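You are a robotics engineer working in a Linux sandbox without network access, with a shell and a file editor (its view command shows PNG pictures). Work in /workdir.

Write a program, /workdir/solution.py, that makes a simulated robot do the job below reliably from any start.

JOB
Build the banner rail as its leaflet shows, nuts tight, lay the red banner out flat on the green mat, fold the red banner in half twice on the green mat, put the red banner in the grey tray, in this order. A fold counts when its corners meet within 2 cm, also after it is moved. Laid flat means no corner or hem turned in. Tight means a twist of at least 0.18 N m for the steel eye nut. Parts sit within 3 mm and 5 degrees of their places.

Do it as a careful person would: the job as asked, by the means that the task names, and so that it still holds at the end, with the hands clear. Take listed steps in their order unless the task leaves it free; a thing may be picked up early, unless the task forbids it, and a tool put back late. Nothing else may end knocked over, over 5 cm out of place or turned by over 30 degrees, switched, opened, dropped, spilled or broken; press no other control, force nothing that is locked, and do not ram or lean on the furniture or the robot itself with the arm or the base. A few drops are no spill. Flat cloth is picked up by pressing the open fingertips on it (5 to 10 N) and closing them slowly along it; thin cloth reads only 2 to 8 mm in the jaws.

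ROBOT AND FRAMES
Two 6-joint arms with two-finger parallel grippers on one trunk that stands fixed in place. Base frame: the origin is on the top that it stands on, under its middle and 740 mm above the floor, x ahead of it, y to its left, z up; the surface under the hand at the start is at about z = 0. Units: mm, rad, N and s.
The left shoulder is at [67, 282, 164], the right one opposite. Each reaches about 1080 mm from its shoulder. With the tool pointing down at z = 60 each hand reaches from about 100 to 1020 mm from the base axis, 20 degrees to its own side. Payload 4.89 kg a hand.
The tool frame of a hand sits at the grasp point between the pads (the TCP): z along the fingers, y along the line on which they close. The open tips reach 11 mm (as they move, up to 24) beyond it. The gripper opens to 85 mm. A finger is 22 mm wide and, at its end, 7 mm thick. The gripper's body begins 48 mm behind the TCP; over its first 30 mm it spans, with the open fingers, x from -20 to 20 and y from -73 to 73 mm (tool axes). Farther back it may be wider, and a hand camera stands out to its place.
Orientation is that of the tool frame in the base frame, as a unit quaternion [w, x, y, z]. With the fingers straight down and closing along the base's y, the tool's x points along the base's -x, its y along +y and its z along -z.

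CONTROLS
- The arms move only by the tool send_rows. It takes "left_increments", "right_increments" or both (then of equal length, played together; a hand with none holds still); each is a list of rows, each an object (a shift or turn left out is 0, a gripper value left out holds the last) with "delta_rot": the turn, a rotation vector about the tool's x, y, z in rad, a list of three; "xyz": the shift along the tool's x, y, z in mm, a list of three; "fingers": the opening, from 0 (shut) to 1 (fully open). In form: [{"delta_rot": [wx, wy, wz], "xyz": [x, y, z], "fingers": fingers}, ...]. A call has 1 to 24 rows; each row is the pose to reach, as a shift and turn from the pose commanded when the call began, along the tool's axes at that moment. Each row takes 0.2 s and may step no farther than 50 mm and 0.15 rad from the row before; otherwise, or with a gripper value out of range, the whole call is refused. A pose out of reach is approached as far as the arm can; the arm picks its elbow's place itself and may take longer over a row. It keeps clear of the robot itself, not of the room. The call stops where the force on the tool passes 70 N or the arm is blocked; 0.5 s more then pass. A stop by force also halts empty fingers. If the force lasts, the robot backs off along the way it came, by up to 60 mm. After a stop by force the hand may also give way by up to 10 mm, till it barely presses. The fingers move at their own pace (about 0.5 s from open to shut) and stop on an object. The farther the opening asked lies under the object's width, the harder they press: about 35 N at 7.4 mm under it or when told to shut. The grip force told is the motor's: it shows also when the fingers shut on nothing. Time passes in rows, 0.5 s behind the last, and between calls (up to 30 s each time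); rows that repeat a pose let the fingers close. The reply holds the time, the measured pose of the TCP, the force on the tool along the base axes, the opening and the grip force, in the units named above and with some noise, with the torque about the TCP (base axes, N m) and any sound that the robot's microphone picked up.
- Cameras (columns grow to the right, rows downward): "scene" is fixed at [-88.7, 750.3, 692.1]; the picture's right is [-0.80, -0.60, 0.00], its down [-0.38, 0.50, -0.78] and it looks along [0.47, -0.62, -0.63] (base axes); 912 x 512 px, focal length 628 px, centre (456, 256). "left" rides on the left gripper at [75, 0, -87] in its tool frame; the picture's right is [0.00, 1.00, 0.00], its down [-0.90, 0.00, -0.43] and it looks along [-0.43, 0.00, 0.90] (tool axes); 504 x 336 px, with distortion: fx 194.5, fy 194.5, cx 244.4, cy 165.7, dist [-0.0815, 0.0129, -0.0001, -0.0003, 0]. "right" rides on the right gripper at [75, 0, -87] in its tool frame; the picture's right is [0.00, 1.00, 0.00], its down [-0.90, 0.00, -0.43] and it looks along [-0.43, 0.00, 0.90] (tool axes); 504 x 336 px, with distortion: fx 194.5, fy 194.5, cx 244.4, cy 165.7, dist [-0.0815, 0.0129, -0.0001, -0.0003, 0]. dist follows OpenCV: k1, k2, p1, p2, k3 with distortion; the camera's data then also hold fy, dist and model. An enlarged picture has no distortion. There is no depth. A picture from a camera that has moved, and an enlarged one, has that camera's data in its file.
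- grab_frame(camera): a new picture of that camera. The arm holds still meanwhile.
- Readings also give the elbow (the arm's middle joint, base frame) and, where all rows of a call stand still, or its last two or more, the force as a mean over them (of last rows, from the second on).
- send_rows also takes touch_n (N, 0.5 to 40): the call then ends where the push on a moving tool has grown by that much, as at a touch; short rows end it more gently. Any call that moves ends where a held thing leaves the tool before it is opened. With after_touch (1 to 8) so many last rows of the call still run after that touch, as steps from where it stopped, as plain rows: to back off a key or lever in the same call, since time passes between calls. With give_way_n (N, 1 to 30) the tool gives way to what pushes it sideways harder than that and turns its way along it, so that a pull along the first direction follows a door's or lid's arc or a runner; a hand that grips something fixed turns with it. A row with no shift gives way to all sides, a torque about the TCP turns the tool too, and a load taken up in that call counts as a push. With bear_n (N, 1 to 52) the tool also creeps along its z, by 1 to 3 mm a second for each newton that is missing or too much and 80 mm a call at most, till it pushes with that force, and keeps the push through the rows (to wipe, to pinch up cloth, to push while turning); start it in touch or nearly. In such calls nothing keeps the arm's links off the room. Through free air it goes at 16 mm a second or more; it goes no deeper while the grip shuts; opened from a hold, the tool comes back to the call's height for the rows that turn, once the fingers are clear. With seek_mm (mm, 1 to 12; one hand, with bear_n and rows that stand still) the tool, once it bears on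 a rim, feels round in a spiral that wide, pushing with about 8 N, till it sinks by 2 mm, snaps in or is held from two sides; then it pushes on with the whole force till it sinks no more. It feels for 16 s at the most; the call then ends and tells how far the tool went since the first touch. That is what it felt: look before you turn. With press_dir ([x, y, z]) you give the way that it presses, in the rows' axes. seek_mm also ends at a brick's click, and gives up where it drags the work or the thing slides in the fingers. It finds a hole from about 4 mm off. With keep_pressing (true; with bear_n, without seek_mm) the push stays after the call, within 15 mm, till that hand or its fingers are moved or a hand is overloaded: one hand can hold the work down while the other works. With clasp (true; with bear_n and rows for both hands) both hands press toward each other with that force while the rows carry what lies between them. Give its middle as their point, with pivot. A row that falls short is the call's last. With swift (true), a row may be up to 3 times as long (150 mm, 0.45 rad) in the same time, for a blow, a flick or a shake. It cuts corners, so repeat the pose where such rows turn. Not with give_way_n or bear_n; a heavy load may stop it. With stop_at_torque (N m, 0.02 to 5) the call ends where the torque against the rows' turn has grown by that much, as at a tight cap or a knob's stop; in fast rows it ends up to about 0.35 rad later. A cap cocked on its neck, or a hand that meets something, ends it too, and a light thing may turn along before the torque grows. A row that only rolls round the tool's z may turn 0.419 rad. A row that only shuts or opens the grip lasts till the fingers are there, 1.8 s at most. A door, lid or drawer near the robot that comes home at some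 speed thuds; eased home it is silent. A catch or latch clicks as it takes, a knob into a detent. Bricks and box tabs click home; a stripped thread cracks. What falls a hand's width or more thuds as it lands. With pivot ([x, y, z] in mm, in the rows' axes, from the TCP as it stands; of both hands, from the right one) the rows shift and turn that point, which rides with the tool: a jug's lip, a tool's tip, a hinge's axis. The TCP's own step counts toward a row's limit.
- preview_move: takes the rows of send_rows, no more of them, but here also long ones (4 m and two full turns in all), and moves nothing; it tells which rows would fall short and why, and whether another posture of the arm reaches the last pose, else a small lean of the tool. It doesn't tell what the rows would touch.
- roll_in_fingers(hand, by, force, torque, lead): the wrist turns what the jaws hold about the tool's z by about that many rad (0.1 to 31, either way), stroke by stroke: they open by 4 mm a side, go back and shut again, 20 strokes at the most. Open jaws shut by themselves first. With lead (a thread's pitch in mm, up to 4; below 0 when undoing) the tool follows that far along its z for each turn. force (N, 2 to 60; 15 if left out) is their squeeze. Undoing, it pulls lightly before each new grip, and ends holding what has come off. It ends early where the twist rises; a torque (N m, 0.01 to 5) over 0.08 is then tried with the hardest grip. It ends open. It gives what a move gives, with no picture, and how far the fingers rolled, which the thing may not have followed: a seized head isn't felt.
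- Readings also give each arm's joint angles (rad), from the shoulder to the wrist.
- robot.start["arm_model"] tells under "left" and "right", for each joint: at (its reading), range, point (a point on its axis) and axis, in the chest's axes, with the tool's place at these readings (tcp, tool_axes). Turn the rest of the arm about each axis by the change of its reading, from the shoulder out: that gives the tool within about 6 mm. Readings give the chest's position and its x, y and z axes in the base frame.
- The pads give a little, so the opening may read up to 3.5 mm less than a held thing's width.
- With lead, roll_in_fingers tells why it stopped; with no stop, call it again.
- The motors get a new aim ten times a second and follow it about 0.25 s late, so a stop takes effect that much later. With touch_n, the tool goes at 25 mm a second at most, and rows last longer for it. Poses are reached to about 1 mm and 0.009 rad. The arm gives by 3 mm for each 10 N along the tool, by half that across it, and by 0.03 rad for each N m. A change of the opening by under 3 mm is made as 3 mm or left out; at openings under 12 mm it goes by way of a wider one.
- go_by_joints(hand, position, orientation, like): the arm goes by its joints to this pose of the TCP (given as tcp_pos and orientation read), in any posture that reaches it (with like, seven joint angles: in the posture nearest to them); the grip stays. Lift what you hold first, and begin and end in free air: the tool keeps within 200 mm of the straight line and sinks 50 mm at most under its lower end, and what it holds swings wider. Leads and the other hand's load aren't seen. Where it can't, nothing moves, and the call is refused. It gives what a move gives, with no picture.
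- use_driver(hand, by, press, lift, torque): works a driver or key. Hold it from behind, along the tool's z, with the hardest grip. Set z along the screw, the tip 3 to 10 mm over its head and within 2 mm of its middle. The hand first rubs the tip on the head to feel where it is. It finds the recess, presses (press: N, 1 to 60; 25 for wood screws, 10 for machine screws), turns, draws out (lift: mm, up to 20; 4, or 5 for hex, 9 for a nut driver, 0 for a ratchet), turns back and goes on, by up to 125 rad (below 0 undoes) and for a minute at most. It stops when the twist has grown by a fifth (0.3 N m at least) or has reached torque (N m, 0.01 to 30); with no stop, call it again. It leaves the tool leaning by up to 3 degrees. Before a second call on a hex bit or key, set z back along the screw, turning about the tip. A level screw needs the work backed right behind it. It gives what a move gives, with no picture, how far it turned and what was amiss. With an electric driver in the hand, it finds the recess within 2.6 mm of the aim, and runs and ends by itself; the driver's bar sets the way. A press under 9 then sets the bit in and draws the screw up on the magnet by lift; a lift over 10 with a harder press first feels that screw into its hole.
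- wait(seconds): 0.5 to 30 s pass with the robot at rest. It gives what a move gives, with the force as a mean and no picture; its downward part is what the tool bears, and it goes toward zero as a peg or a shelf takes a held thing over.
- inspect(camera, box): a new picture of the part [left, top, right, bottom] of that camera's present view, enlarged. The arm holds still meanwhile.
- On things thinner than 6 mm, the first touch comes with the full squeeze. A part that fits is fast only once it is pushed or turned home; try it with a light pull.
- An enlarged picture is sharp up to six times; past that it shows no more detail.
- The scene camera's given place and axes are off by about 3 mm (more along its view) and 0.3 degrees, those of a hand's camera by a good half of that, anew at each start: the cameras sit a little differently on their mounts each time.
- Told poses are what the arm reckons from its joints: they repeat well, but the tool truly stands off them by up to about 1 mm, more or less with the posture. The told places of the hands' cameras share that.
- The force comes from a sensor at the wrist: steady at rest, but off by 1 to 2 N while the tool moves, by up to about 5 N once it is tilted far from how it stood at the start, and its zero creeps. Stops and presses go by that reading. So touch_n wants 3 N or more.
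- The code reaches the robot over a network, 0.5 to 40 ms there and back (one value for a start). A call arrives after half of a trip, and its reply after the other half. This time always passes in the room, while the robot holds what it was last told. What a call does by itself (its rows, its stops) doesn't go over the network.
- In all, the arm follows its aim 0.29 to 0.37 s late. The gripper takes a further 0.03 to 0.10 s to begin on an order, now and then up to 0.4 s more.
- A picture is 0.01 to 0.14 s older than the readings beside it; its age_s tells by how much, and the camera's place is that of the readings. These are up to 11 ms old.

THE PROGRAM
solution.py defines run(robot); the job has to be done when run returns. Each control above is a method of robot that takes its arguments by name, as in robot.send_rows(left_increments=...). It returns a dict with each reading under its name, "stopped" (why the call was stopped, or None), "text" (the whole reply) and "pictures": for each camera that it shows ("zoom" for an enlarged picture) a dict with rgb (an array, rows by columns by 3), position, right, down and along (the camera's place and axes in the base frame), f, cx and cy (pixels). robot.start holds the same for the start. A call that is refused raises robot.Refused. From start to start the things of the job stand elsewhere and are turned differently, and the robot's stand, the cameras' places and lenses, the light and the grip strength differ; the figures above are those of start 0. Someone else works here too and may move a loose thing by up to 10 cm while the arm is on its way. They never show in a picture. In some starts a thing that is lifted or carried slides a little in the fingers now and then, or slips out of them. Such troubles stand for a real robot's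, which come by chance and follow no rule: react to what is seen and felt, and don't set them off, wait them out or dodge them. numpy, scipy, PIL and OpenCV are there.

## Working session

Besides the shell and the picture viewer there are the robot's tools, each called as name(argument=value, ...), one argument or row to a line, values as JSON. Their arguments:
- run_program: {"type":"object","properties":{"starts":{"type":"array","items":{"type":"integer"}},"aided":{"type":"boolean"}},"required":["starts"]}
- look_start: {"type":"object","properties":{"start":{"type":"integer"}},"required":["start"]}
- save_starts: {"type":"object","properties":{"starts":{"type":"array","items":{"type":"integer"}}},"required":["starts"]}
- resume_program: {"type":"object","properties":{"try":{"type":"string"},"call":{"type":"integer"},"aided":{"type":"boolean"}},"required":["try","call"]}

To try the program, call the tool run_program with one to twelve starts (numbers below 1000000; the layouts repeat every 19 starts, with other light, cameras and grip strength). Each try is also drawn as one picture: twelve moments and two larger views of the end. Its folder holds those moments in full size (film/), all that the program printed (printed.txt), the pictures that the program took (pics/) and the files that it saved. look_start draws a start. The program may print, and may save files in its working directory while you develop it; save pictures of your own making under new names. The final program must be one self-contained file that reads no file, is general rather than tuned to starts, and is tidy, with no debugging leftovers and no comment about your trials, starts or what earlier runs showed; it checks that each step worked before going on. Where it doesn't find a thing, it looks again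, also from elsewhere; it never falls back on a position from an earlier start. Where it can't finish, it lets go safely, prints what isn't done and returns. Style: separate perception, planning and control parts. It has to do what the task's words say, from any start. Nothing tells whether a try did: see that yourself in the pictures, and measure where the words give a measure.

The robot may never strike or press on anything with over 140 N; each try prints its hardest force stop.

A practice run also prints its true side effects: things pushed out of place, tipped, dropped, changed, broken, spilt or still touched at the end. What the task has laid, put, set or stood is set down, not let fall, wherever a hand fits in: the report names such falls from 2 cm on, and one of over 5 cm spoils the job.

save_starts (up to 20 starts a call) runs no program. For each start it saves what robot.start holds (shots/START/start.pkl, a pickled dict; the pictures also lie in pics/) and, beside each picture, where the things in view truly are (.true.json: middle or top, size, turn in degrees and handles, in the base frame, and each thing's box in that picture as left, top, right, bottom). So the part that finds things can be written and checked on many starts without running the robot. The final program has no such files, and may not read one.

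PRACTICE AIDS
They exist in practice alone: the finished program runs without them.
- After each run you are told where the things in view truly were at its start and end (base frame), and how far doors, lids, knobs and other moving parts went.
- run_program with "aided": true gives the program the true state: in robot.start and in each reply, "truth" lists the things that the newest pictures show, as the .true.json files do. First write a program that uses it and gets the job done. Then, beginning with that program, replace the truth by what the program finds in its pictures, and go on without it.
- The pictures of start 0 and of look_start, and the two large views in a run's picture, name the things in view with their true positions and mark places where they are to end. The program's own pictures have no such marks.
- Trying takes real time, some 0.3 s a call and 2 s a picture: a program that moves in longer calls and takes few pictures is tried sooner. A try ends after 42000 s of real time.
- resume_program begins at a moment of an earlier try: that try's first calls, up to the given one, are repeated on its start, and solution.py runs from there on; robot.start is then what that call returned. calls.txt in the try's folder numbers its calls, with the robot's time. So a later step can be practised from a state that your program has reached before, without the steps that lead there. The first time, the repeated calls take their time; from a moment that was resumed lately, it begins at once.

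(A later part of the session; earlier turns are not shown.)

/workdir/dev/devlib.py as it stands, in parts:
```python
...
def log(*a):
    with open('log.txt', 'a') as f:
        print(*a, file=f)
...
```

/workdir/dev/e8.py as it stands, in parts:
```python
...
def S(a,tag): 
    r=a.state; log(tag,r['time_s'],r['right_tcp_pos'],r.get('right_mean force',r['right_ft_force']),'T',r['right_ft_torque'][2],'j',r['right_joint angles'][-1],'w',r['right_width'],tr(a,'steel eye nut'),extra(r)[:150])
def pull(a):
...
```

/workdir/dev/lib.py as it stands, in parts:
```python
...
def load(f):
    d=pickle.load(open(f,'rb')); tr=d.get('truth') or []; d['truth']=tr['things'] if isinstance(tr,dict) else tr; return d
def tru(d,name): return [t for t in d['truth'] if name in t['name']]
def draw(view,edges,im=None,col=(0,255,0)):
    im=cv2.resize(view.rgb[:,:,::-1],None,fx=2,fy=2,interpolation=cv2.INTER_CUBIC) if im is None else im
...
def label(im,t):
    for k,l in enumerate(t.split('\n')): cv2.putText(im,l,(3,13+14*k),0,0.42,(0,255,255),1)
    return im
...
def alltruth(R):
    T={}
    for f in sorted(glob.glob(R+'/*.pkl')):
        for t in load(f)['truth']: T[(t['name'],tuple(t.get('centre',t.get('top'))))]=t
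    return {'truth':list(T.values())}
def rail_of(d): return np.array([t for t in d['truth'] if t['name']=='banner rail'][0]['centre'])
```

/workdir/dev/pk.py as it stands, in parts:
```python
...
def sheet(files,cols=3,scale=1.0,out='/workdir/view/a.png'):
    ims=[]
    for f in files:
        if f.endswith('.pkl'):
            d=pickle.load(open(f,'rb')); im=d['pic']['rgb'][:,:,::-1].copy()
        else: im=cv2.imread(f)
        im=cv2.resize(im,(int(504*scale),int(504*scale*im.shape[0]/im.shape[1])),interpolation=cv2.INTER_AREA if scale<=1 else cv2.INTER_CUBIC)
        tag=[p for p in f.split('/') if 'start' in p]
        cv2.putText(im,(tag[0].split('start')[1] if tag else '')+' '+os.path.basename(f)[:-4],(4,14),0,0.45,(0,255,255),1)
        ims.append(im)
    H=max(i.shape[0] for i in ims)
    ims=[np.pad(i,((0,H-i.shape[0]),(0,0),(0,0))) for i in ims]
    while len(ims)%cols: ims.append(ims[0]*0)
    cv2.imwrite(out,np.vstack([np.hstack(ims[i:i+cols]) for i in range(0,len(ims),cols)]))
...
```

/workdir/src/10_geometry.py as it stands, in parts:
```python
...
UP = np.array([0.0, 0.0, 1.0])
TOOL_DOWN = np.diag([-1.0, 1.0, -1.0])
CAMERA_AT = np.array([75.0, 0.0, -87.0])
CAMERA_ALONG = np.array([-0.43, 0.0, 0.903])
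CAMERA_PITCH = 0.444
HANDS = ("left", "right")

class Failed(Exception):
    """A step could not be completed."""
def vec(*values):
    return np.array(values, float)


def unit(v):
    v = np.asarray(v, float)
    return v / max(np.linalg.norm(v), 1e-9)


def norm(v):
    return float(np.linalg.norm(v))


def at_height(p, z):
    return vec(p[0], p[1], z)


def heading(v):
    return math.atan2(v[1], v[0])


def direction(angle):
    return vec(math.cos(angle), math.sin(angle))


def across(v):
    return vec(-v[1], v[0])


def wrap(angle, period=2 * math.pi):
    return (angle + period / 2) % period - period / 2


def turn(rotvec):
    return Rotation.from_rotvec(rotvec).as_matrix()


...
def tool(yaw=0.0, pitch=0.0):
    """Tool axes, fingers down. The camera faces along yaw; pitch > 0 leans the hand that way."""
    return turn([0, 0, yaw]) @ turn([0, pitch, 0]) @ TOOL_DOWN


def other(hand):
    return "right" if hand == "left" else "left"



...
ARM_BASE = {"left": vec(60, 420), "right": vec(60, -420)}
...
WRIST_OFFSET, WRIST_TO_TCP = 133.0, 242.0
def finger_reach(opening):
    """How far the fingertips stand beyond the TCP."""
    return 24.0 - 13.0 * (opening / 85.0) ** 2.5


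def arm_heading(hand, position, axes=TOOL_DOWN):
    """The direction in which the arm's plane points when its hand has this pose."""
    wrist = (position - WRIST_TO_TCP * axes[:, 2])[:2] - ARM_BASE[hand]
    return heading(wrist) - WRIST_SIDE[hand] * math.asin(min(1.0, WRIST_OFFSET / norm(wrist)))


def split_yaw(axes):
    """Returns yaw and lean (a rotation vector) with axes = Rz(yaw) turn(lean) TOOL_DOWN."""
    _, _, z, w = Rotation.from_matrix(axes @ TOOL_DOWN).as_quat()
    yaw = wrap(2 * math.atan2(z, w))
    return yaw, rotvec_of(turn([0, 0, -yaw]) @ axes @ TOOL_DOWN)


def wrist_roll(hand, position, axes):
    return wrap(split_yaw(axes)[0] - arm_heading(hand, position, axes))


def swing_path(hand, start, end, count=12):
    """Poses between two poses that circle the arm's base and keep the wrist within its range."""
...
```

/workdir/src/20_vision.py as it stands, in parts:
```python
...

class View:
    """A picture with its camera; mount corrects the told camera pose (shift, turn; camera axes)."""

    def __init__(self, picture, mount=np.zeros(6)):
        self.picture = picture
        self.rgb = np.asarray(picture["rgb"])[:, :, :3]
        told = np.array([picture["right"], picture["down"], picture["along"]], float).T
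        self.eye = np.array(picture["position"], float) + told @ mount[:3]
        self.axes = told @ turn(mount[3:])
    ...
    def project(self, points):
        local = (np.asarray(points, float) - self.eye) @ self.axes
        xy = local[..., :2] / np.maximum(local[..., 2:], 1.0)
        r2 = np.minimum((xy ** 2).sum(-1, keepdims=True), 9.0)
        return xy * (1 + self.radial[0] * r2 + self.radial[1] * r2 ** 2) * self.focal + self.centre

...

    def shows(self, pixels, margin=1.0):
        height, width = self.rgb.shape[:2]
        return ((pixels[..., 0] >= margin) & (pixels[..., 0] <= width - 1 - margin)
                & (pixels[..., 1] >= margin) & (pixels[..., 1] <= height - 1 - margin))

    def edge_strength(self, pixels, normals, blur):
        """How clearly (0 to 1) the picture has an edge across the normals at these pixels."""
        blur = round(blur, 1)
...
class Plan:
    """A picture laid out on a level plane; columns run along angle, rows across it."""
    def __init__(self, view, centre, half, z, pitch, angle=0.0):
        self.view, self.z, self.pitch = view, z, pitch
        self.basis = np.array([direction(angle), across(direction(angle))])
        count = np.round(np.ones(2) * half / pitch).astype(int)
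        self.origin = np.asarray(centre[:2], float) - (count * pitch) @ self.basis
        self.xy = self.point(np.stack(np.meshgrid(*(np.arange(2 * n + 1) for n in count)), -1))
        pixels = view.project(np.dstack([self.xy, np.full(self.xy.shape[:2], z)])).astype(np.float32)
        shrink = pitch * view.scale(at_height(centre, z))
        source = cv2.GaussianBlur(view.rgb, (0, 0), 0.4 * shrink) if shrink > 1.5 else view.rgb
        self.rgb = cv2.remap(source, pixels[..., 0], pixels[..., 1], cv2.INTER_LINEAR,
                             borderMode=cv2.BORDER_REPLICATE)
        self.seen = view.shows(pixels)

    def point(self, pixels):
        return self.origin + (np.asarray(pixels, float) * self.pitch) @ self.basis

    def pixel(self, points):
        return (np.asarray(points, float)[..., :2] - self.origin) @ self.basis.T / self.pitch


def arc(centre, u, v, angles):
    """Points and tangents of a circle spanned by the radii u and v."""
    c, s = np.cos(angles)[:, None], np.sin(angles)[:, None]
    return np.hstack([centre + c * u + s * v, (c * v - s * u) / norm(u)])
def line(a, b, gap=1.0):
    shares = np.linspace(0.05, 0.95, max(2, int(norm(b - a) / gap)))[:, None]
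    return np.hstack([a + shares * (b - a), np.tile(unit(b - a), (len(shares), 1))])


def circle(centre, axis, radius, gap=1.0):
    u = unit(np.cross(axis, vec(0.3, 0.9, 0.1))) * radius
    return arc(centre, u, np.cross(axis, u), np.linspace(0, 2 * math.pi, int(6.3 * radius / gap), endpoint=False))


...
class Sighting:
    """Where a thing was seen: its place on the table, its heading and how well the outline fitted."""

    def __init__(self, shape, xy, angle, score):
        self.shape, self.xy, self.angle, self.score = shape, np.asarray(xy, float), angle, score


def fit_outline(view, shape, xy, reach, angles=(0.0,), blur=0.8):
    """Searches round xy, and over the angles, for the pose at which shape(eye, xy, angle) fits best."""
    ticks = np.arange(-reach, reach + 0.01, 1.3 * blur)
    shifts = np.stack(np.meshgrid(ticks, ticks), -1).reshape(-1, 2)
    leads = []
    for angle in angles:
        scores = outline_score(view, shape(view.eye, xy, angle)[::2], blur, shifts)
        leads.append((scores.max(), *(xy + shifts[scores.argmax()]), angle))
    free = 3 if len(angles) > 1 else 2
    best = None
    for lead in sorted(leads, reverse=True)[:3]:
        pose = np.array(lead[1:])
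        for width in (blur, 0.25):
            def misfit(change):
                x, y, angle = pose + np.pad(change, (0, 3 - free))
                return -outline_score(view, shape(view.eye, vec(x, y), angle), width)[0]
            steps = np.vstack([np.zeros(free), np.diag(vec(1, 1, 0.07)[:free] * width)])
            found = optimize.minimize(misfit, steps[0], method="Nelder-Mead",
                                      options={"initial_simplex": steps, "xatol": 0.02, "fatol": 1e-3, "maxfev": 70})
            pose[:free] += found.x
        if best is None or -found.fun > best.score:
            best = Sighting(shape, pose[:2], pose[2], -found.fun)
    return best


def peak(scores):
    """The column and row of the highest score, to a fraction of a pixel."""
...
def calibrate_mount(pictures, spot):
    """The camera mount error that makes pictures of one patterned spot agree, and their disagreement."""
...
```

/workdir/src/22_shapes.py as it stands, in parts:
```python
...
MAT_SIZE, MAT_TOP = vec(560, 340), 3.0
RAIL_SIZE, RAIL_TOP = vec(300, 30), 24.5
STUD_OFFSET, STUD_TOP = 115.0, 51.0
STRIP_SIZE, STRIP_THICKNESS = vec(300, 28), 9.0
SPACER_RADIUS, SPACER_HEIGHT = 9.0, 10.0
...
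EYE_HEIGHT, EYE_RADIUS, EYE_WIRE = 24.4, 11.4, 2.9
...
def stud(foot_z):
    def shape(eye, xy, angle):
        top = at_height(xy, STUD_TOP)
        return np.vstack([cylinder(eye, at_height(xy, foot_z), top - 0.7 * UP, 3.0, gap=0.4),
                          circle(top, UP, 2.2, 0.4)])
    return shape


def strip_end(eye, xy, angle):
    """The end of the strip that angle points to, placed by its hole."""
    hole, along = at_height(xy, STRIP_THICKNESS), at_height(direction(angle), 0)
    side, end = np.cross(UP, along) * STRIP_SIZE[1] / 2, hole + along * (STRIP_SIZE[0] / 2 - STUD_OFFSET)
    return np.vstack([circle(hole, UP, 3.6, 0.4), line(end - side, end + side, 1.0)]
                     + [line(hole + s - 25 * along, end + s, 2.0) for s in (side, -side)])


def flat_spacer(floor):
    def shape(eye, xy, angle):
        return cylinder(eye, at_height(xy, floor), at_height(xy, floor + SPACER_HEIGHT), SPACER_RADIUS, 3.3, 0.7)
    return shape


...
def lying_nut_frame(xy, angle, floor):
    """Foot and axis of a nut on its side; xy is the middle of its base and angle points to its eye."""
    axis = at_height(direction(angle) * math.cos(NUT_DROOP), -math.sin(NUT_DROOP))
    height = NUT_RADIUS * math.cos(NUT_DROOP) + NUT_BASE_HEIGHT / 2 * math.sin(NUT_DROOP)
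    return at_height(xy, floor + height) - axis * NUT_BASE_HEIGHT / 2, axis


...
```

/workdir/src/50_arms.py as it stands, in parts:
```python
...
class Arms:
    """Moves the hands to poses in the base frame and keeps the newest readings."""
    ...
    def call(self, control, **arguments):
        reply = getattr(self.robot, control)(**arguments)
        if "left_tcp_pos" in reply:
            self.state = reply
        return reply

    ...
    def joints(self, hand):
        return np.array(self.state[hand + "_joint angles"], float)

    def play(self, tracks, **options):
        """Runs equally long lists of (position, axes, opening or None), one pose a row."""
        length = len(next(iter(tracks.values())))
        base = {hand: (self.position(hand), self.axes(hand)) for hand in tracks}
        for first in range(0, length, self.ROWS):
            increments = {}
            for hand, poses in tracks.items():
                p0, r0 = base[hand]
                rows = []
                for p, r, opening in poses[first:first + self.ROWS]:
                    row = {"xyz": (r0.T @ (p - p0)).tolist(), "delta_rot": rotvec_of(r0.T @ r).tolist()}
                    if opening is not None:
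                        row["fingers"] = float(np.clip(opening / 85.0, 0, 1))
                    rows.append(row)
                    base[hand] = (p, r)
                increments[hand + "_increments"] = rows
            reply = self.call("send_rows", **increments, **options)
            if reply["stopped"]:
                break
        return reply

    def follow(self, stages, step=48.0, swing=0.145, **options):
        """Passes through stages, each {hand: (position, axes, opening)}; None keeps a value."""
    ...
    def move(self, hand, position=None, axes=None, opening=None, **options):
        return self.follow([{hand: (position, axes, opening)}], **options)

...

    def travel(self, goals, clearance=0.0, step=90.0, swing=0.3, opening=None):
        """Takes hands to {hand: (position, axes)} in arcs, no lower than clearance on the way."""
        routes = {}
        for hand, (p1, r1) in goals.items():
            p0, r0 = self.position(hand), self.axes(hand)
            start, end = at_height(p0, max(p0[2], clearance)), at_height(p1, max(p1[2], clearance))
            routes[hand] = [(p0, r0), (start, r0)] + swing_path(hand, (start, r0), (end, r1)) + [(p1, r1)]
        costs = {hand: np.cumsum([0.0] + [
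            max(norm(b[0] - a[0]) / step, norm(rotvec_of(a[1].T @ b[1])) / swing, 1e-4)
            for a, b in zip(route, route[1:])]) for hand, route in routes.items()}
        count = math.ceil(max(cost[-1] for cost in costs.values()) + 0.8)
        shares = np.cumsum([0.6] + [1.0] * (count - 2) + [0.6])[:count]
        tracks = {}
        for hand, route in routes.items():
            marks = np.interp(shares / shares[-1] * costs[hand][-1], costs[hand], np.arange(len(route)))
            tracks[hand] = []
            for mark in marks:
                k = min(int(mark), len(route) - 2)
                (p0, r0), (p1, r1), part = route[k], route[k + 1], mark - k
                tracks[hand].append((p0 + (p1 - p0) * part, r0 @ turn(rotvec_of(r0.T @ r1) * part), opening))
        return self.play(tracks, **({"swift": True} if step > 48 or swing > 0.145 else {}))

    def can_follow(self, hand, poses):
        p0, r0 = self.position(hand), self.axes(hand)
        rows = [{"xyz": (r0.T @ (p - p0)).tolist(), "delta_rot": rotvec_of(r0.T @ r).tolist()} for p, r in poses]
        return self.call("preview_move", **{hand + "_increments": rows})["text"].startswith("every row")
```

```bash
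cd /workdir && python - <<'E'
import re
s=open('src/20_vision.py').read()
s=s.replace('''    def shows(self, pixels, margin=1.0):
        height, width = self.rgb.shape[:2]
        return ((pixels[..., 0] >= margin) & (pixels[..., 0] <= width - 1 - margin)
                & (pixels[..., 1] >= margin) & (pixels[..., 1] <= height - 1 - margin))
''','''    def shows(self, pixels, margin=1.0):
        """Which pixels lie in the picture and above the hand's own fingers."""
        height, width = self.rgb.shape[:2]
        bottom = min(height - 1, self.centre[1] + FINGER_LINE * self.focal[1])
        return ((pixels[..., 0] >= margin) & (pixels[..., 0] <= width - 1 - margin)
                & (pixels[..., 1] >= margin) & (pixels[..., 1] <= bottom - margin))
''')
s=s.replace('''class View:''','''FINGER_LINE = 0.13
TABLE_WARMTH, WARMTH_SPAN = 0.43, 0.48


def hue(rgb):
    """About 0 for grey and for the table, below -0.5 for the mat, above 0.3 for the banner."""
    logs = np.log(rgb.astype(np.float32) + 4)
    return logs[..., 0] + logs[..., 2] - 2 * logs[..., 1]


def warmth(rgb):
    logs = np.log(rgb.astype(np.float32) + 4)
    return logs[..., 0] - logs[..., 2]


def lightness(rgb):
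    return np.log(rgb.astype(np.float32).mean(-1) + 4)


def disc(radius):
    size = 2 * max(1, int(round(radius))) + 1
    return cv2.getStructuringElement(cv2.MORPH_ELLIPSE, (size, size))


def morph(mask, operation, radius):
    return cv2.morphologyEx(mask.astype(np.uint8), operation, disc(radius)) > 0


def largest(mask):
    labels, count = ndimage.label(mask)
    return labels == 1 + np.bincount(labels.ravel(), minlength=2)[1:].argmax() if count else mask


def hull(mask):
    filled = np.zeros(mask.shape, np.uint8)
    if mask.any():
        cv2.fillConvexPoly(filled, cv2.convexHull(np.argwhere(mask)[:, ::-1].astype(np.int32)), 1)
    return filled > 0


class View:''')
s=s.replace('''        self.seen = view.shows(pixels)
''','''        self.seen = view.shows(pixels)

    def colours(self):
        """Hue, greyness (0 on the table, 1 on grey things) and lightness over that of the table."""
        rgb = cv2.GaussianBlur(self.rgb, (0, 0), 0.7)
        hues, warm, light = hue(rgb), warmth(rgb), lightness(rgb)
        table = self.seen & (np.abs(hues) < 0.2) & (np.abs(warm - TABLE_WARMTH) < 0.2)
        if table.sum() < 200:
            return hues, (TABLE_WARMTH - warm) / WARMTH_SPAN, light - np.median(light)
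        return (hues - np.median(hues[table]), (np.median(warm[table]) - warm) / WARMTH_SPAN,
                light - np.median(light[table]))
''')
open('src/20_vision.py','w').write(s)
E
cat > src/24_find.py <<'E'


class Box:
    """A level rectangle: centre, heading of its long side and size."""

    def __init__(self, xy, angle, size):
        self.xy, self.angle, self.size = np.asarray(xy, float), angle, np.asarray(size, float)
        self.basis = np.array([direction(angle), across(direction(angle))])

    def point(self, along, side=0.0):
        return self.xy + vec(along, side) @ self.basis

    def local(self, points):
        return (np.asarray(points, float)[..., :2] - self.xy) @ self.basis.T

    def outside(self, points):
        """How far the points lie outside; below 0 within."""
        return (np.abs(self.local(points)) - self.size / 2).max(-1)


def box_round(plan, mask):
    (x, y), size, degrees = cv2.minAreaRect(np.argwhere(mask)[:, ::-1].astype(np.float32))
    angle = heading(plan.basis[0]) + math.radians(degrees) + (math.pi / 2 if size[0] < size[1] else 0)
    return Box(plan.point((x, y)), wrap(angle, math.pi), (vec(max(size), min(size)) + 1) * plan.pitch)


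def find_mat(views):
    plans = [Plan(view, vec(380, 0), vec(450, 700), MAT_TOP, 2.0) for view in views]
    green = np.any([plan.seen & (plan.colours()[0] < -0.4) for plan in plans], 0)
    green = largest(morph(morph(green, cv2.MORPH_CLOSE, 2), cv2.MORPH_OPEN, 3))
    if green.any():
        box = box_round(plans[0], green)
        if np.abs(box.size - MAT_SIZE).max() < 25:
            return Box(box.xy, wrap(box.angle - math.pi / 2, math.pi) + math.pi / 2, MAT_SIZE)
    return None


def find_bar(views, z, size, bright):
    """The best match for a long grey bar, bright or dark, whose top lies at this height."""
    pitch, total, count = 2.5, 0.0, 0.0
    for view in views:
        plan = Plan(view, vec(330, 150), 560, z, pitch)
        hues, grey, light = plan.colours()
        match = np.clip(2.5 * grey - 0.9, 0, 1) * (np.abs(hues) < 0.3) * ((light > 0.22) == bright)
        total, count = total + match * plan.seen, count + plan.seen
    image = (total / np.maximum(count, 1)).astype(np.float32)
    middle, (length, width) = image.shape[0] // 2, np.round(size / pitch).astype(int)
    best = (0.0, None)
    for degrees in np.arange(-90, 90, 1.5):
        spin = cv2.getRotationMatrix2D((middle, middle), degrees, 1)
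        turned = cv2.warpAffine(image, spin, image.shape)
        flank, gap = cv2.blur(turned, (length + 1, 3)), width // 2 + 5
        scores = cv2.blur(turned, (length + 1, width | 1)) - np.maximum(np.roll(flank, gap, 0), np.roll(flank, -gap, 0))
        if scores.max() > best[0]:
            xy = plan.point(cv2.invertAffineTransform(spin) @ np.r_[peak(scores), 1])
            best = (scores.max(), Box(xy, math.radians(degrees), size))
    return best[1] if best[0] > 0.5 else None


def find_specks(view, centre, half, covered):
    """Places of small things that stand out from the table or the mat, outside the covered boxes."""
    plan = Plan(view, centre, half, 6.0, 1.0)
    hues, grey, light = plan.colours()
    mat, table = hues < -0.4, (np.abs(hues) < 0.25) & (np.abs(grey) < 0.3)
    ground = morph(plan.seen & (mat | table), cv2.MORPH_OPEN, 4)
    inside = morph(hull(ground), cv2.MORPH_ERODE, 3)
    for box in covered:
        inside &= box.outside(plan.xy) > 0
    odd = morph(inside & (grey > 0.35) & (np.abs(hues) < 0.3), cv2.MORPH_OPEN, 1)
    labels, _ = ndimage.label(morph(odd, cv2.MORPH_CLOSE, 4))
    specks = []
    for index, window in enumerate(ndimage.find_objects(labels), 1):
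        pixels = np.argwhere(labels[window] == index)[:, ::-1] + (window[1].start, window[0].start)
        size = sorted(cv2.minAreaRect(pixels.astype(np.float32))[1])
        if len(pixels) > 70 and size[0] > 7 and 12 < size[1] < 60:
            specks.append(plan.point(pixels.mean(0)))
    return specks


PART_SHAPES = {"flat spacer": (flat_spacer, 0.0), "tipped spacer": (tipped_spacer, math.pi),
               "lying nut": (lying_nut, 2 * math.pi), "standing nut": (standing_nut, math.pi)}


def fit_part(view, xy, floor, reach, kinds=tuple(PART_SHAPES), angle=None):
    """The small part that best explains the outline near xy, or None."""
    best = None
    for kind in kinds:
        shape, period = PART_SHAPES[kind]
        angles = np.arange(0, period + 0.01, 0.2) if angle is None or not period else angle + vec(-0.15, 0, 0.15)
        seen = fit_outline(view, shape(floor), xy, reach, angles, 1.1)
        seen.kind, seen.floor = kind, floor
        if best is None or seen.score > best.score:
            best = seen
    return best if best.score > 0.3 else None
E
cd dev && cat > t5.py <<'E'
from lib import *
tiles={'003':(140,600,100,550),'006':(280,480,150,560),'007':(460,660,150,560),'009':(110,310,150,560),'010':(-70,130,120,500),'002':(140,600,-400,100)}
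for R in sorted(glob.glob('/workdir/runs/012_*')):
    A=alltruth(R); V={n:View(load(glob.glob(f'{R}/{n}*')[0])['pic']) for n in list(tiles)+['001']}
    t=time.time(); mat=find_mat([V['001']]); vs=[V[n] for n in tiles]
    rail=find_bar(vs,RAIL_TOP,RAIL_SIZE,True); strip=find_bar(vs,9,STRIP_SIZE,False); s=tru(A,'strip')[0]
    print(R[-2:],'mat',mat.xy-tru(A,'mat')[0]['top'][:2],round(mat.angle,3),'rail',rail.xy-rail_of(A)[:2],round(rail.angle,3),'strip',strip.xy-s['centre'][:2],round(math.degrees(strip.angle)-s['yaw']),round(time.time()-t,1))
    parts=tru(A,'spacer')+tru(A,'nut'); hit=[0]*len(parts); fp=[]
    for n,(x0,x1,y0,y1) in tiles.items():
        for p in find_specks(V[n],vec(x0+x1,y0+y1)/2,vec(x1-x0,y1-y0)/2+40,[Box(rail.xy,rail.angle,rail.size+(30,34)),Box(strip.xy,strip.angle,strip.size+12)]):
            d=[norm(p-q['centre'][:2]) for q in parts]; k=int(np.argmin(d))
            if d[k]<18: hit[k]+=1; hit[k]=round(hit[k]//1+max(hit[k]%1,d[k]/100),2)
            else: fp.append((n,p.round()))
    print('    ',hit,fp)
E
python t5.py
```

```text
10 mat [-1. -1.] 1.571 rail [-0.75 -0.69] 0.0 strip [-0.51 -1.41] 0 0.7
     [3.04, 2.0, 2.06, 2.02] [('002', array([ 243., -148.])), ('002', array([ 307., -139.])), ('002', array([269., -90.])), ('002', array([374., -17.]))]
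12 mat [-1. -1.] 1.571 rail [-1.12  0.28] 0.0 strip [-0.55 -0.55] 1 0.6
     [3.02, 2.02, 1.04, 2.05] [('002', array([ 362., -179.]))]
13 mat [ 1. -1.] 1.571 rail [ 0.57 -0.34] 0.0 strip [ 0.39 -0.67] -179 0.7
     [2.03, 1.03, 3.05, 2.07] [('002', array([ 272., -139.]))]
14 mat [ 1. -0.] 1.571 rail [-1.33 -0.85] 0.0 strip [-0.63 -1.7 ] 1 0.6
     [1.04, 2.02, 3.05, 3.05] [('002', array([ 288., -269.])), ('002', array([ 344., -117.]))]
16 mat [-3.38  1.38] 1.575 rail [-4.05  2.33] 0.0 strip [-4.32  1.77] 0 0.7
     [2.07, 2.06, 2.11, 3.09] [('002', array([ 288., -119.]))]
t2 mat [ 4. -1.] 1.571 rail [ 1.29 -1.29] 0.0 strip [ 1.3  -3.02] -1 0.7
     [1.03, 2.05, 3.05, 3.07] [('002', array([ 342., -200.])), ('002', array([ 376., -118.]))]
t5 mat [4. 4.] 1.571 rail [1.12 1.99] 0.0 strip [1.62 1.7 ] 0 0.7
     [3.04, 3.06, 3.09, 3.09] [('003', array([129., 412.])), ('002', array([ 293., -133.]))]
t6 mat [-1. -1.] 1.571 rail [-0.5   0.45] 0.0 strip [-1.66 -2.19] 1 0.7
     [2.04, 2.02, 3.06, 3.06] [('003', array([143., 456.])), ('002', array([ 298., -163.])), ('002', array([ 408., -119.]))]
t7 mat [-2. -1.] 1.571 rail [  11.75 -645.  ] 0.0 strip [-1.87 -1.03] 0 0.8
     [3.02, 2.02, 3.07, 3.06] [('002', array([ 554., -429.])), ('002', array([ 309., -156.])), ('002', array([383., -47.]))]
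t8 mat [0. 1.] 1.571 rail [-1.04 -0.34] 0.0 strip [-0.51 -2.09] -1 0.7
     [1.03, 3.04, 3.05, 3.13] [('002', array([ 437., -230.])), ('002', array([ 423., -158.]))]
```

```bash
cd /workdir && python - <<'E'
s=open('src/24_find.py').read()
s=s.replace('''    image = (total / np.maximum(count, 1)).astype(np.float32)
''','''    image = np.where(count > 0, total / np.maximum(count, 1), 0.5).astype(np.float32)
''')
s=s.replace('''    inside = morph(hull(ground), cv2.MORPH_ERODE, 3)
    for box in covered:
        inside &= box.outside(plan.xy) > 0
''','''    banner = morph(morph(hues > 0.35, cv2.MORPH_OPEN, 4), cv2.MORPH_DILATE, 8)
    inside = morph(hull(ground), cv2.MORPH_ERODE, 3) & ~banner
    for box in covered:
        inside &= box.outside(plan.xy) > 0
    for base in ARM_BASE.values():
        inside &= np.linalg.norm(plan.xy - base, axis=-1) > 85
''')
s=s.replace('''def find_bar(''','''def find_leaflet(view, mat):
    """The ground under the leaflet's stand, which rises from the box's near side; None if unseen."""
    plan = Plan(view, mat.xy + vec(250, 250), vec(200, 400), 0.0, 2.0)
    hues, grey, light = plan.colours()
    paper = morph(plan.seen & (grey > 0.5) & (light > 0.2) & (np.abs(hues) < 0.3), cv2.MORPH_CLOSE, 1)
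    paper = largest(morph(paper, cv2.MORPH_OPEN, 11))
    rows = np.flatnonzero(paper.any(1))
    if len(rows) < 60:
        return None
    front = plan.point(np.c_[paper.argmax(1)[rows], rows])
    front = front[front[:, 0] < np.percentile(front[:, 0], 30) + 15]
    dx, dy, x, y = cv2.fitLine(front.astype(np.float32), cv2.DIST_L1, 0, 0.01, 0.01).ravel()
    edge = Box((x, y), wrap(math.atan2(dy, dx) - math.pi / 2, math.pi) + math.pi / 2, (0, 0))
    span = edge.local(front)[:, 0]
    return Box(edge.point((span.max() + span.min()) / 2, -LEAFLET_DEPTH / 2), edge.angle,
               (np.ptp(span) + 20, LEAFLET_DEPTH))


def find_bar(''')
open('src/24_find.py','w').write(s)
s=open('src/22_shapes.py').read()
s=s.replace("RAIL_SIZE,","LEAFLET_DEPTH, LEAFLET_SLOPE = 195.0, 1.38\nRAIL_SIZE,",1)
s=s.replace('''def flat_spacer''','''def strip_sides(eye, xy, angle):
    middle, along = at_height(xy, STRIP_THICKNESS), at_height(direction(angle), 0)
    side = np.cross(UP, along) * STRIP_SIZE[1] / 2
    return np.vstack([line(middle + s - 30 * along, middle + s + 10 * along) for s in (side, -side)])


def flat_spacer''')
s=s.replace('''def strip_end(eye, xy, angle):
    """The end of the strip that angle points to, placed by its hole."""
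    hole, along = at_height(xy, STRIP_THICKNESS), at_height(direction(angle), 0)
    side, end = np.cross(UP, along) * STRIP_SIZE[1] / 2, hole + along * (STRIP_SIZE[0] / 2 - STUD_OFFSET)
    return np.vstack([circle(hole, UP, 3.6, 0.4), line(end - side, end + side, 1.0)]
                     + [line(hole + s - 25 * along, end + s, 2.0) for s in (side, -side)])


def strip_sides(eye, xy, angle):
    middle, along = at_height(xy, STRIP_THICKNESS), at_height(direction(angle), 0)
    side = np.cross(UP, along) * STRIP_SIZE[1] / 2
    return np.vstack([line(middle + s - 30 * along, middle + s + 10 * along) for s in (side, -side)])
''','''def strip_end(floor):
    """The end of the strip that angle points to, placed by its hole."""
    def shape(eye, xy, angle):
        hole, along = at_height(xy, floor + STRIP_THICKNESS), at_height(direction(angle), 0)
        side, end = np.cross(UP, along) * STRIP_SIZE[1] / 2, hole + along * (STRIP_SIZE[0] / 2 - STUD_OFFSET)
        return np.vstack([circle(hole, UP, 3.7, 0.4), line(end - side, end + side, 1.0)]
                         + [line(hole + s - 25 * along, end + s, 2.0) for s in (side, -side)])
    return shape


def strip_sides(floor):
    def shape(eye, xy, angle):
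        middle, along = at_height(xy, floor + STRIP_THICKNESS), at_height(direction(angle), 0)
        side = np.cross(UP, along) * STRIP_SIZE[1] / 2
        return np.vstack([line(middle + s - 20 * along, middle + s + 20 * along) for s in (side, -side)])
    return shape
''')
open('src/22_shapes.py','w').write(s)
s=open('src/20_vision.py').read()
s=s.replace('''    def __init__(self, shape, xy, angle, score):
        self.shape, self.xy, self.angle, self.score = shape, np.asarray(xy, float), angle, score
''','''    def __init__(self, xy, angle, score=1.0, kind="", floor=0.0):
        self.xy, self.angle, self.score, self.kind, self.floor = np.asarray(xy, float), angle, score, kind, floor
''').replace("Sighting(shape, pose[:2]","Sighting(pose[:2]")
open('src/20_vision.py','w').write(s)
s=open('src/10_geometry.py').read()
s=s.replace('''CAMERA_AT = np.array([75.0, 0.0, -87.0])
CAMERA_ALONG = np.array([-0.43, 0.0, 0.903])
CAMERA_PITCH = 0.444
''','')
open('src/10_geometry.py','w').write(s)
s=open('dev/devlib.py').read()
open('dev/devlib.py','w').write("CAMERA_AT = np.array([75.0, 0.0, -87.0]); CAMERA_ALONG = np.array([-0.43, 0.0, 0.903])\n"+s)
E
cat > src/40_grasps.py <<'E'

# ======================================================================================
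# Planning: grasps for the rigid parts
# ======================================================================================

# The width of each part where it is held, and the opening with which the fingers come down on it.
GRIP_WIDTHS = {"strip": (28.0, 42.0), "flat spacer": (18.0, 30.0), "tipped spacer": (18.0, 30.0),
               "lying nut": (22.0, 31.0), "standing nut": (6.0, 24.0)}
PART_RADII = {"flat spacer": 9.0, "tipped spacer": 11.0, "lying nut": 22.0, "standing nut": 15.0}
TIP_CLEARANCE = 2.0
HAND_CORNERS = np.array([(x, s * y, z) for s in (-1, 1) for x, y, z in (
    (20, 73, -48), (-20, 73, -48), (100, 25, -70), (45, 45, -110), (-45, 45, -110))], float)


def fingertip_corners(opening):
    return np.array([(x, s * (opening / 2 + y), finger_reach(opening))
                     for s in (-1, 1) for x in (-11, 0, 11) for y in (0, 7)], float)


def leaflet_clearance(leaflet, position, axes, opening):
    """How far the hand stays from the leaflet's slope."""
    if leaflet is None:
        return 100.0
    points = position + np.vstack([HAND_CORNERS, fingertip_corners(opening)]) @ axes.T
    along, side = leaflet.local(points).T
    over = (points[:, 2] - LEAFLET_SLOPE * (LEAFLET_DEPTH / 2 - side)) / math.hypot(1, LEAFLET_SLOPE)
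    return float(np.maximum(over, np.abs(along) - leaflet.size[0] / 2).min())


def leaned(axes, towards, angle):
    return turn(at_height(across(direction(towards)), 0) * angle) @ axes


def reach_margin(hand, position, axes):
    """How far a pose lies within the ring round the arm's base in which the wrist can be."""
    radius = norm((position - WRIST_TO_TCP * axes[:, 2])[:2] - ARM_BASE[hand])
    return min(radius - 268.0, 903.0 - radius)


class Grasp:
    """A way to take a part: yaw is the hand's heading before it leans by lean toward the heading towards."""

    def __init__(self, part, hand, yaw, towards=0.0, lean=0.0):
        self.hand, self.yaw, self.towards, self.lean = hand, yaw, towards, lean
        self.width, self.opening = GRIP_WIDTHS[part.kind]
        self.axes = leaned(tool(yaw), towards, lean)
        xy, height = {"lying nut": (part.xy - 16.5 * direction(part.angle), 12.0),
                      "standing nut": (part.xy, EYE_HEIGHT)}.get(part.kind, (part.xy, 7.0))
        corners = np.vstack([fingertip_corners(self.opening), fingertip_corners(self.width)]) @ self.axes.T
        lowest = part.floor + (17.0 if part.kind == "standing nut" else TIP_CLEARANCE)
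        aim = at_height(xy, part.floor + height)
        self.position = aim + self.axes[:, 2] * (lowest - corners[:, 2].min() - aim[2]) / self.axes[2, 2]
        self.hover = self.position - 55 * self.axes[:, 2]

    def renewed(self, earlier, part):
        """The same grasp for a new sighting of the part."""
        turned = 0.0 if part.kind == "flat spacer" else wrap(part.angle - earlier.angle, math.pi)
        return Grasp(part, self.hand, self.yaw + turned, self.towards + turned, self.lean)

    def is_plain(self):
        return self.hand == "right" and self.lean == 0


def grasp_options(part, scene):
    """Grasps of a part that look reachable and free, the best first."""
    options = []
    for hand in HANDS:
        if part.kind == "flat spacer":
            yaws = heading(part.xy - ARM_BASE["left"]) + np.arange(12) * math.pi / 6
        else:
            yaws = (part.angle, part.angle + math.pi)
        for yaw in yaws:
            ways = [yaw, yaw + math.pi]
            if part.kind == "lying nut":
                ways += [heading(part.xy - ARM_BASE["left"]), heading(ARM_BASE[hand] - part.xy)]
            leans = [(towards, lean) for towards in ways for lean in (0.2, 0.35, 0.5)
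                     if lean < 0.4 or abs(math.sin(towards - yaw)) < 0.7]
            if part.kind == "tipped spacer":
                leans = [(yaw, 0.45), (yaw + math.pi, 0.45)]
            for towards, lean in leans if part.kind == "tipped spacer" else [(0.0, 0.0)] + leans:
                grasp = Grasp(part, hand, yaw, towards, lean)
                roll = abs(wrist_roll(hand, grasp.position, grasp.axes))
                if (reach_margin(hand, grasp.position, grasp.axes) < 0 or roll > 2.9
                        or leaflet_clearance(scene.leaflet, grasp.position, grasp.axes, grasp.opening) < 6):
                    continue
                tips = grasp.position + fingertip_corners(grasp.opening) @ grasp.axes.T
                tight = max(0.0, 8.0 - scene.room_at(tips, part))
                body = grasp.position + HAND_CORNERS @ grasp.axes.T
                crowded = max(0.0, 130.0 - np.linalg.norm(body[:, :2] - ARM_BASE[other(hand)], axis=1).min())
                cost = 4 * lean + (lean > 0) + 2.6 * (hand == "left") + 0.1 * roll + 0.2 * tight + 0.01 * crowded
                options.append((cost, grasp))
    return [grasp for _, grasp in sorted(options, key=lambda option: option[0])]
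E
cat > src/52_eyes.py <<'E'

# ======================================================================================
# Control: looking round
# ======================================================================================

class Eyes:
    """Takes pictures with the hand cameras."""

    def __init__(self, arms):
        self.arms = arms
        self.mount = {hand: np.zeros(6) for hand in HANDS}
        self.sample = {hand: (self.whole(hand), arms.position(hand), arms.axes(hand)) for hand in HANDS}

    def whole(self, hand):
        return View(self.arms.call("grab_frame", camera=hand)["pictures"][hand], self.mount[hand])

    def pixels_of(self, hand, points):
        """Where points lie in the hand camera's present view."""
        view, position, axes = self.sample[hand]
        return view.project((points - self.arms.position(hand)) @ self.arms.axes(hand) @ axes.T + position)

    def enlarge(self, hand, points):
        pixels = self.pixels_of(hand, np.array(points, float))
        size = np.array(self.sample[hand][0].rgb.shape[1::-1])
        low = np.clip(pixels.min(0), 0, size - 40)
        high = np.clip(pixels.max(0), low + 30, size)
        picture = self.arms.call("inspect", camera=hand, box=[*low.tolist(), *high.tolist()])["pictures"]["zoom"]
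        return View(picture, self.mount[hand])

    def area(self, hand, centre, half, z=0.0):
        return self.enlarge(hand, [at_height(centre + half * vec(i, j), z) for i in (-1, 1) for j in (-1, 1)])

    def spot(self, hand, point, radius):
        return self.enlarge(hand, circle(point, UP, radius, radius / 2)[:, :3])


class Scene:
    """What has been seen on the table."""

    def __init__(self):
        self.mat = self.rail = self.strip = self.leaflet = self.overview = None
        self.parts = []

    def floor_at(self, xy):
        return MAT_TOP if self.mat.outside(xy) < 0 else 0.0

    def covered(self):
        """The ground that the rail in its cradle and the loose strip take up."""
        boxes = [Box(self.rail.xy, self.rail.angle, RAIL_SIZE + (16, 16))] if self.rail else []
        return boxes + ([Box(self.strip.xy, self.strip.angle, STRIP_SIZE)] if self.strip else [])

    def room_at(self, points, wanted):
        """How far the points are from all things but the wanted one."""
        gaps = [box.outside(points).min() for box in self.covered() if norm(box.xy - wanted.xy) > 10]
        gaps += [np.linalg.norm(points[:, :2] - part.xy, axis=1).min() - PART_RADII[part.kind]
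                 for part in self.parts if norm(part.xy - wanted.xy) > 15]
        return min(gaps, default=100.0)

    def forget(self, xy):
        self.parts = [part for part in self.parts if norm(part.xy - xy) > 22]

    def note(self, part):
        self.forget(part.xy)
        self.parts.append(part)

    def free_spot(self, size):
        """A bare box on the mat, as near to the rail as can be; its long side lies across the mat."""
        plan = Plan(self.overview, self.mat.xy, MAT_SIZE / 2, MAT_TOP, 3.0, self.mat.angle)
        taken = plan.xy[morph(plan.colours()[0] > 0.2, cv2.MORPH_OPEN, 1)]
        taken = np.vstack([taken.reshape(-1, 2)] + [part.xy for part in self.parts])
        spots = []
        for along in np.arange(-220, 221, 20):
            for side in (0, 40, -40, 80, -80) if size[0] < 150 else (0,):
                box = Box(self.mat.point(along, side), self.mat.angle - math.pi / 2, size)
                room = min([30.0, *box.outside(taken)])
                reach = min(reach_margin(hand, at_height(box.xy, 30), TOOL_DOWN) for hand in HANDS)
                spots.append((norm(box.xy - self.rail.xy) - 20 * room - 5 * min(reach, 40), box))
        return min(spots, key=lambda spot: spot[0])[1]
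E
cat > src/60_rail.py <<'E'

# ======================================================================================
# Control: building the rail
# ======================================================================================

LEFT_PARK = (at_height(ARM_BASE["left"] + 480 * direction(2.25), 350), tool(2.25))
RIGHT_STANDBY = (vec(380, -330, 300), tool(0))
OVERVIEW = (vec(345, 0, 440), tool(0))
# Poses from which the table is searched, each with the areas (middle, half size) enlarged from there.
SEARCHES = (
    ((vec(450, 170, 360), tool(0)), ((380, 350, 105, 210), (560, 350, 105, 210), (430, -30, 160, 200))),
    ((vec(230, 170, 360), tool(math.pi, -0.15)), ((210, 350, 105, 210), (30, 300, 105, 200), (140, -30, 160, 200))),
    ((vec(330, 260, 300), tool(math.pi / 2, -0.15)), ((160, 400, 180, 130), (480, 400, 180, 130), (330, 200, 250, 100))),
    ((vec(400, -300, 360), tool(0)), ((380, -300, 170, 250), (380, -600, 170, 150))),
)
TIGHT_TORQUE = 0.32


class Bench:
    """Finds, takes and sets down the parts of the kit, and keeps the idle arm out of the way."""

    def __init__(self, arms, eyes, scene):
        self.arms, self.eyes, self.scene = arms, eyes, scene

    def clear_for(self, hand):
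        idle = other(hand)
        pose = LEFT_PARK if idle == "left" else RIGHT_STANDBY
        if norm(self.arms.position(idle) - pose[0]) > 30:
            self.arms.travel({idle: pose}, 300)

    def reach(self, hand, position, axes, clearance=140.0, **options):
        """Travels to a pose, over the leaflet if the hand comes from afar."""
        if norm(self.arms.position(hand)[:2] - position[:2]) > 550:
            clearance = max(clearance, min(300.0, self.arms.position(hand)[2]))
        return self.arms.travel({hand: (position, axes)}, clearance, **options)

    def overview(self):
        for shift in (vec(0, 0, 0), vec(40, -120, 30), vec(-40, 60, 30)):
            self.arms.travel({"left": LEFT_PARK, "right": (OVERVIEW[0] + shift, OVERVIEW[1])}, 340)
            self.scene.overview = self.eyes.whole("right")
            self.scene.mat = find_mat([self.scene.overview])
            if self.scene.mat:
                self.scene.leaflet = find_leaflet(self.scene.overview, self.scene.mat)
                return
        raise Failed("the green mat was not found")

    def search(self, enough, strip_is_loose=False):
        """Looks over the table, pose by pose, until enough() holds."""
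        scene, views = self.scene, []
        self.clear_for("right")
        scene.parts = []
        for pose, areas in SEARCHES:
            self.arms.travel({"right": pose}, 280)
            new = [(self.eyes.area("right", vec(x, y), vec(dx, dy)), vec(x, y), vec(dx, dy)) for x, y, dx, dy in areas]
            views += [view for view, _, _ in new]
            scene.rail = find_bar(views, RAIL_TOP, RAIL_SIZE, True) if strip_is_loose else scene.rail
            if strip_is_loose:
                strip = find_bar(views, STRIP_THICKNESS, STRIP_SIZE, False)
                scene.strip = strip and Sighting(strip.xy, strip.angle, 1.0, "strip", scene.floor_at(strip.xy))
            covered = [Box(box.xy, box.angle, box.size + 14) for box in scene.covered()]
            for view, centre, half in new:
                for xy in find_specks(view, centre, half + 25, covered):
                    if all(norm(xy - part.xy) > 25 for part in scene.parts):
                        part = fit_part(self.eyes.spot("right", at_height(xy, 10), 40), xy, scene.floor_at(xy), 12)
                        if part:
                            scene.note(part)
            if len(views) > 3 * strip_is_loose and enough():
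                return True
        return False

    def calibrate(self):
        """Measures how the right camera sits on its hand, by turning it over the mat's grid."""
        for _ in range(2):
            spot, pictures = at_height(self.scene.free_spot((60, 60)).xy, MAT_TOP), []
            for roll, height, aside in ((-2.3, 80, 0), (-0.75, 45, 0), (0.8, 80, 0), (2.35, 45, 0), (2.35, 170, 60)):
                yaw = arm_heading("right", spot) + roll
                self.reach("right", spot + at_height(direction(yaw) * aside, height), tool(yaw), 0 if pictures else 200)
                pictures.append(self.eyes.spot("right", spot, 30).picture)
            mount, disagreement = calibrate_mount(pictures, spot)
            if disagreement < 0.8:
                self.eyes.mount["right"] = mount
                return
            self.overview()

    def look_down(self, point, shape, angles=(0.0,), reach=9.0, radius=24.0, blur=0.6):
        """Fits a shape from close above, with the right hand; from further up where that is out of reach."""
        yaw = heading(point[:2] - ARM_BASE["right"])
        for yaw, pitch in ((0.0, 0.0), (yaw, -0.3), (yaw, -0.6)):
            axes = tool(yaw, pitch)
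            position = point + at_height(direction(yaw) * 20, 0) - 75 * axes[:, 2]
            if reach_margin("right", position, axes) > 5 and norm(position[:2] - ARM_BASE["left"]) > 190:
                break
        self.reach("right", position, axes, 120)
        return fit_outline(self.eyes.spot("right", point, radius + reach), shape, point[:2], reach, angles, blur)

    def choose_grasp(self, part):
        for grasp in grasp_options(part, self.scene)[:40]:
            self.clear_for(grasp.hand)
            start = (at_height(self.arms.position(grasp.hand), 250), self.arms.axes(grasp.hand))
            route = swing_path(grasp.hand, start, (at_height(grasp.hover, 250), grasp.axes), 8)
            if self.arms.can_follow(grasp.hand, route + [(grasp.hover, grasp.axes), (grasp.position, grasp.axes)]):
                return grasp
        raise Failed(f"no hand reaches the {part.kind}")

    def check_from_hover(self, grasp, part):
        """The part as seen from above the grasp, or None where it is no longer there."""
        view = self.eyes.spot(grasp.hand, at_height(part.xy, part.floor + 10), 38)
        if part.kind == "strip":
            seen = fit_outline(view, strip_sides(part.floor), part.xy, 6, part.angle + vec(-0.03, 0, 0.03))
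            aside = abs((seen.xy - part.xy) @ across(direction(part.angle)))
            return part if seen.score > 0.3 and aside < (1.5 if grasp.is_plain() else 6) else None
        self.scene.forget(part.xy)
        seen = fit_part(view, part.xy, part.floor, 7, [part.kind], part.angle)
        if seen is None or seen.score < 0.38:
            seen = fit_part(view, part.xy, part.floor, 16)
        if seen:
            self.scene.note(seen)
        return seen

    def take(self, part):
        """Grips and lifts a part. Returns its sighting and the grasp, or None where it was missed."""
        for _ in range(3):
            grasp = self.choose_grasp(part)
            self.reach(grasp.hand, grasp.hover, grasp.axes, opening=grasp.opening)
            seen = self.check_from_hover(grasp, part)
            if seen is None:
                return None
            same = seen.kind == part.kind and norm(seen.xy - part.xy) < 10 and (
                part.kind == "flat spacer" or abs(math.sin(seen.angle - part.angle)) < 0.35)
            if same:
                return self.grip(grasp.renewed(part, seen), seen)
            part = seen
        return None

    def grip(self, grasp, part):
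        arms, hand = self.arms, grasp.hand
        near = grasp.position - 22 * grasp.axes[:, 2]
        arms.move(hand, near, grasp.axes, step=30)
        arms.move(hand, grasp.position, grasp.axes, step=12, touch_n=8)
        if norm(arms.position(hand) - grasp.position) > 3:
            arms.move(hand, grasp.hover)
            return None
        arms.move(hand, opening=0)
        grasp.position, grasp.axes = arms.position(hand), arms.axes(hand)
        if not self.holds(grasp):
            arms.move(hand, opening=grasp.opening + 6)
            arms.move(hand, grasp.hover)
            return None
        self.scene.forget(part.xy)
        arms.shift(hand, 30 * UP, step=30)
        return (part, grasp) if self.holds(grasp) else None

    def holds(self, grasp):
        return -3.6 < self.arms.width(grasp.hand) - grasp.width < 1.5

    def lower(self, hand, position, touch_n=5.0):
        """Goes straight down to a touch, a little past the position at most; returns how far above it ended."""
        self.arms.move(hand, position - 3 * UP, touch_n=touch_n)
        return self.arms.position(hand)[2] - position[2]

    def let_go(self, hand, opening):
        self.arms.move(hand, opening=opening)
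        self.arms.shift(hand, -50 * self.arms.axes(hand)[:, 2])

    def set_aside(self, part, grasp, carry=95.0):
        """Puts a held part on a bare spot of the mat, turned so that the right hand takes it easily."""
        arms, hand = self.arms, grasp.hand
        spot = self.scene.free_spot(STRIP_SIZE + 20 if part.kind == "strip" else (70, 70))
        turned = 0.0 if part.kind == "flat spacer" else wrap(spot.angle - part.angle, math.pi)
        turns = [turned, turned + math.pi] if part.kind != "flat spacer" else np.arange(0, 6, math.pi / 3)
        poses = []
        for turned in turns:
            spin = turn(UP * turned)
            axes = spin @ (leaned(grasp.axes, grasp.towards, -0.9) if part.kind == "tipped spacer" else grasp.axes)
            offset = axes @ grasp.axes.T @ (grasp.position - at_height(part.xy, part.floor + 7))
            position = at_height(spot.xy, MAT_TOP + 7) + offset
            cramped = max(0.0, 30 - reach_margin(hand, position, axes))
            poses.append((abs(wrist_roll(hand, position, axes)) + cramped, turned, position, axes))
        _, turned, position, axes = min(poses, key=lambda pose: pose[0])
        self.reach(hand, position + 14 * UP, axes, carry, step=60)
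        if self.holds(grasp):
            self.lower(hand, position, 4.0)
            kind = "flat spacer" if part.kind == "tipped spacer" else part.kind
            placed = Sighting(spot.xy, part.angle + turned, 1.0, kind, MAT_TOP)
            if kind == "strip":
                self.scene.strip = placed
            else:
                self.scene.note(placed)
        self.let_go(hand, grasp.opening + 6)

    def stand_up(self, part, grasp):
        """Hands a lying nut to the left hand, which holds it by its eye and stands it on the mat."""
        arms = self.arms
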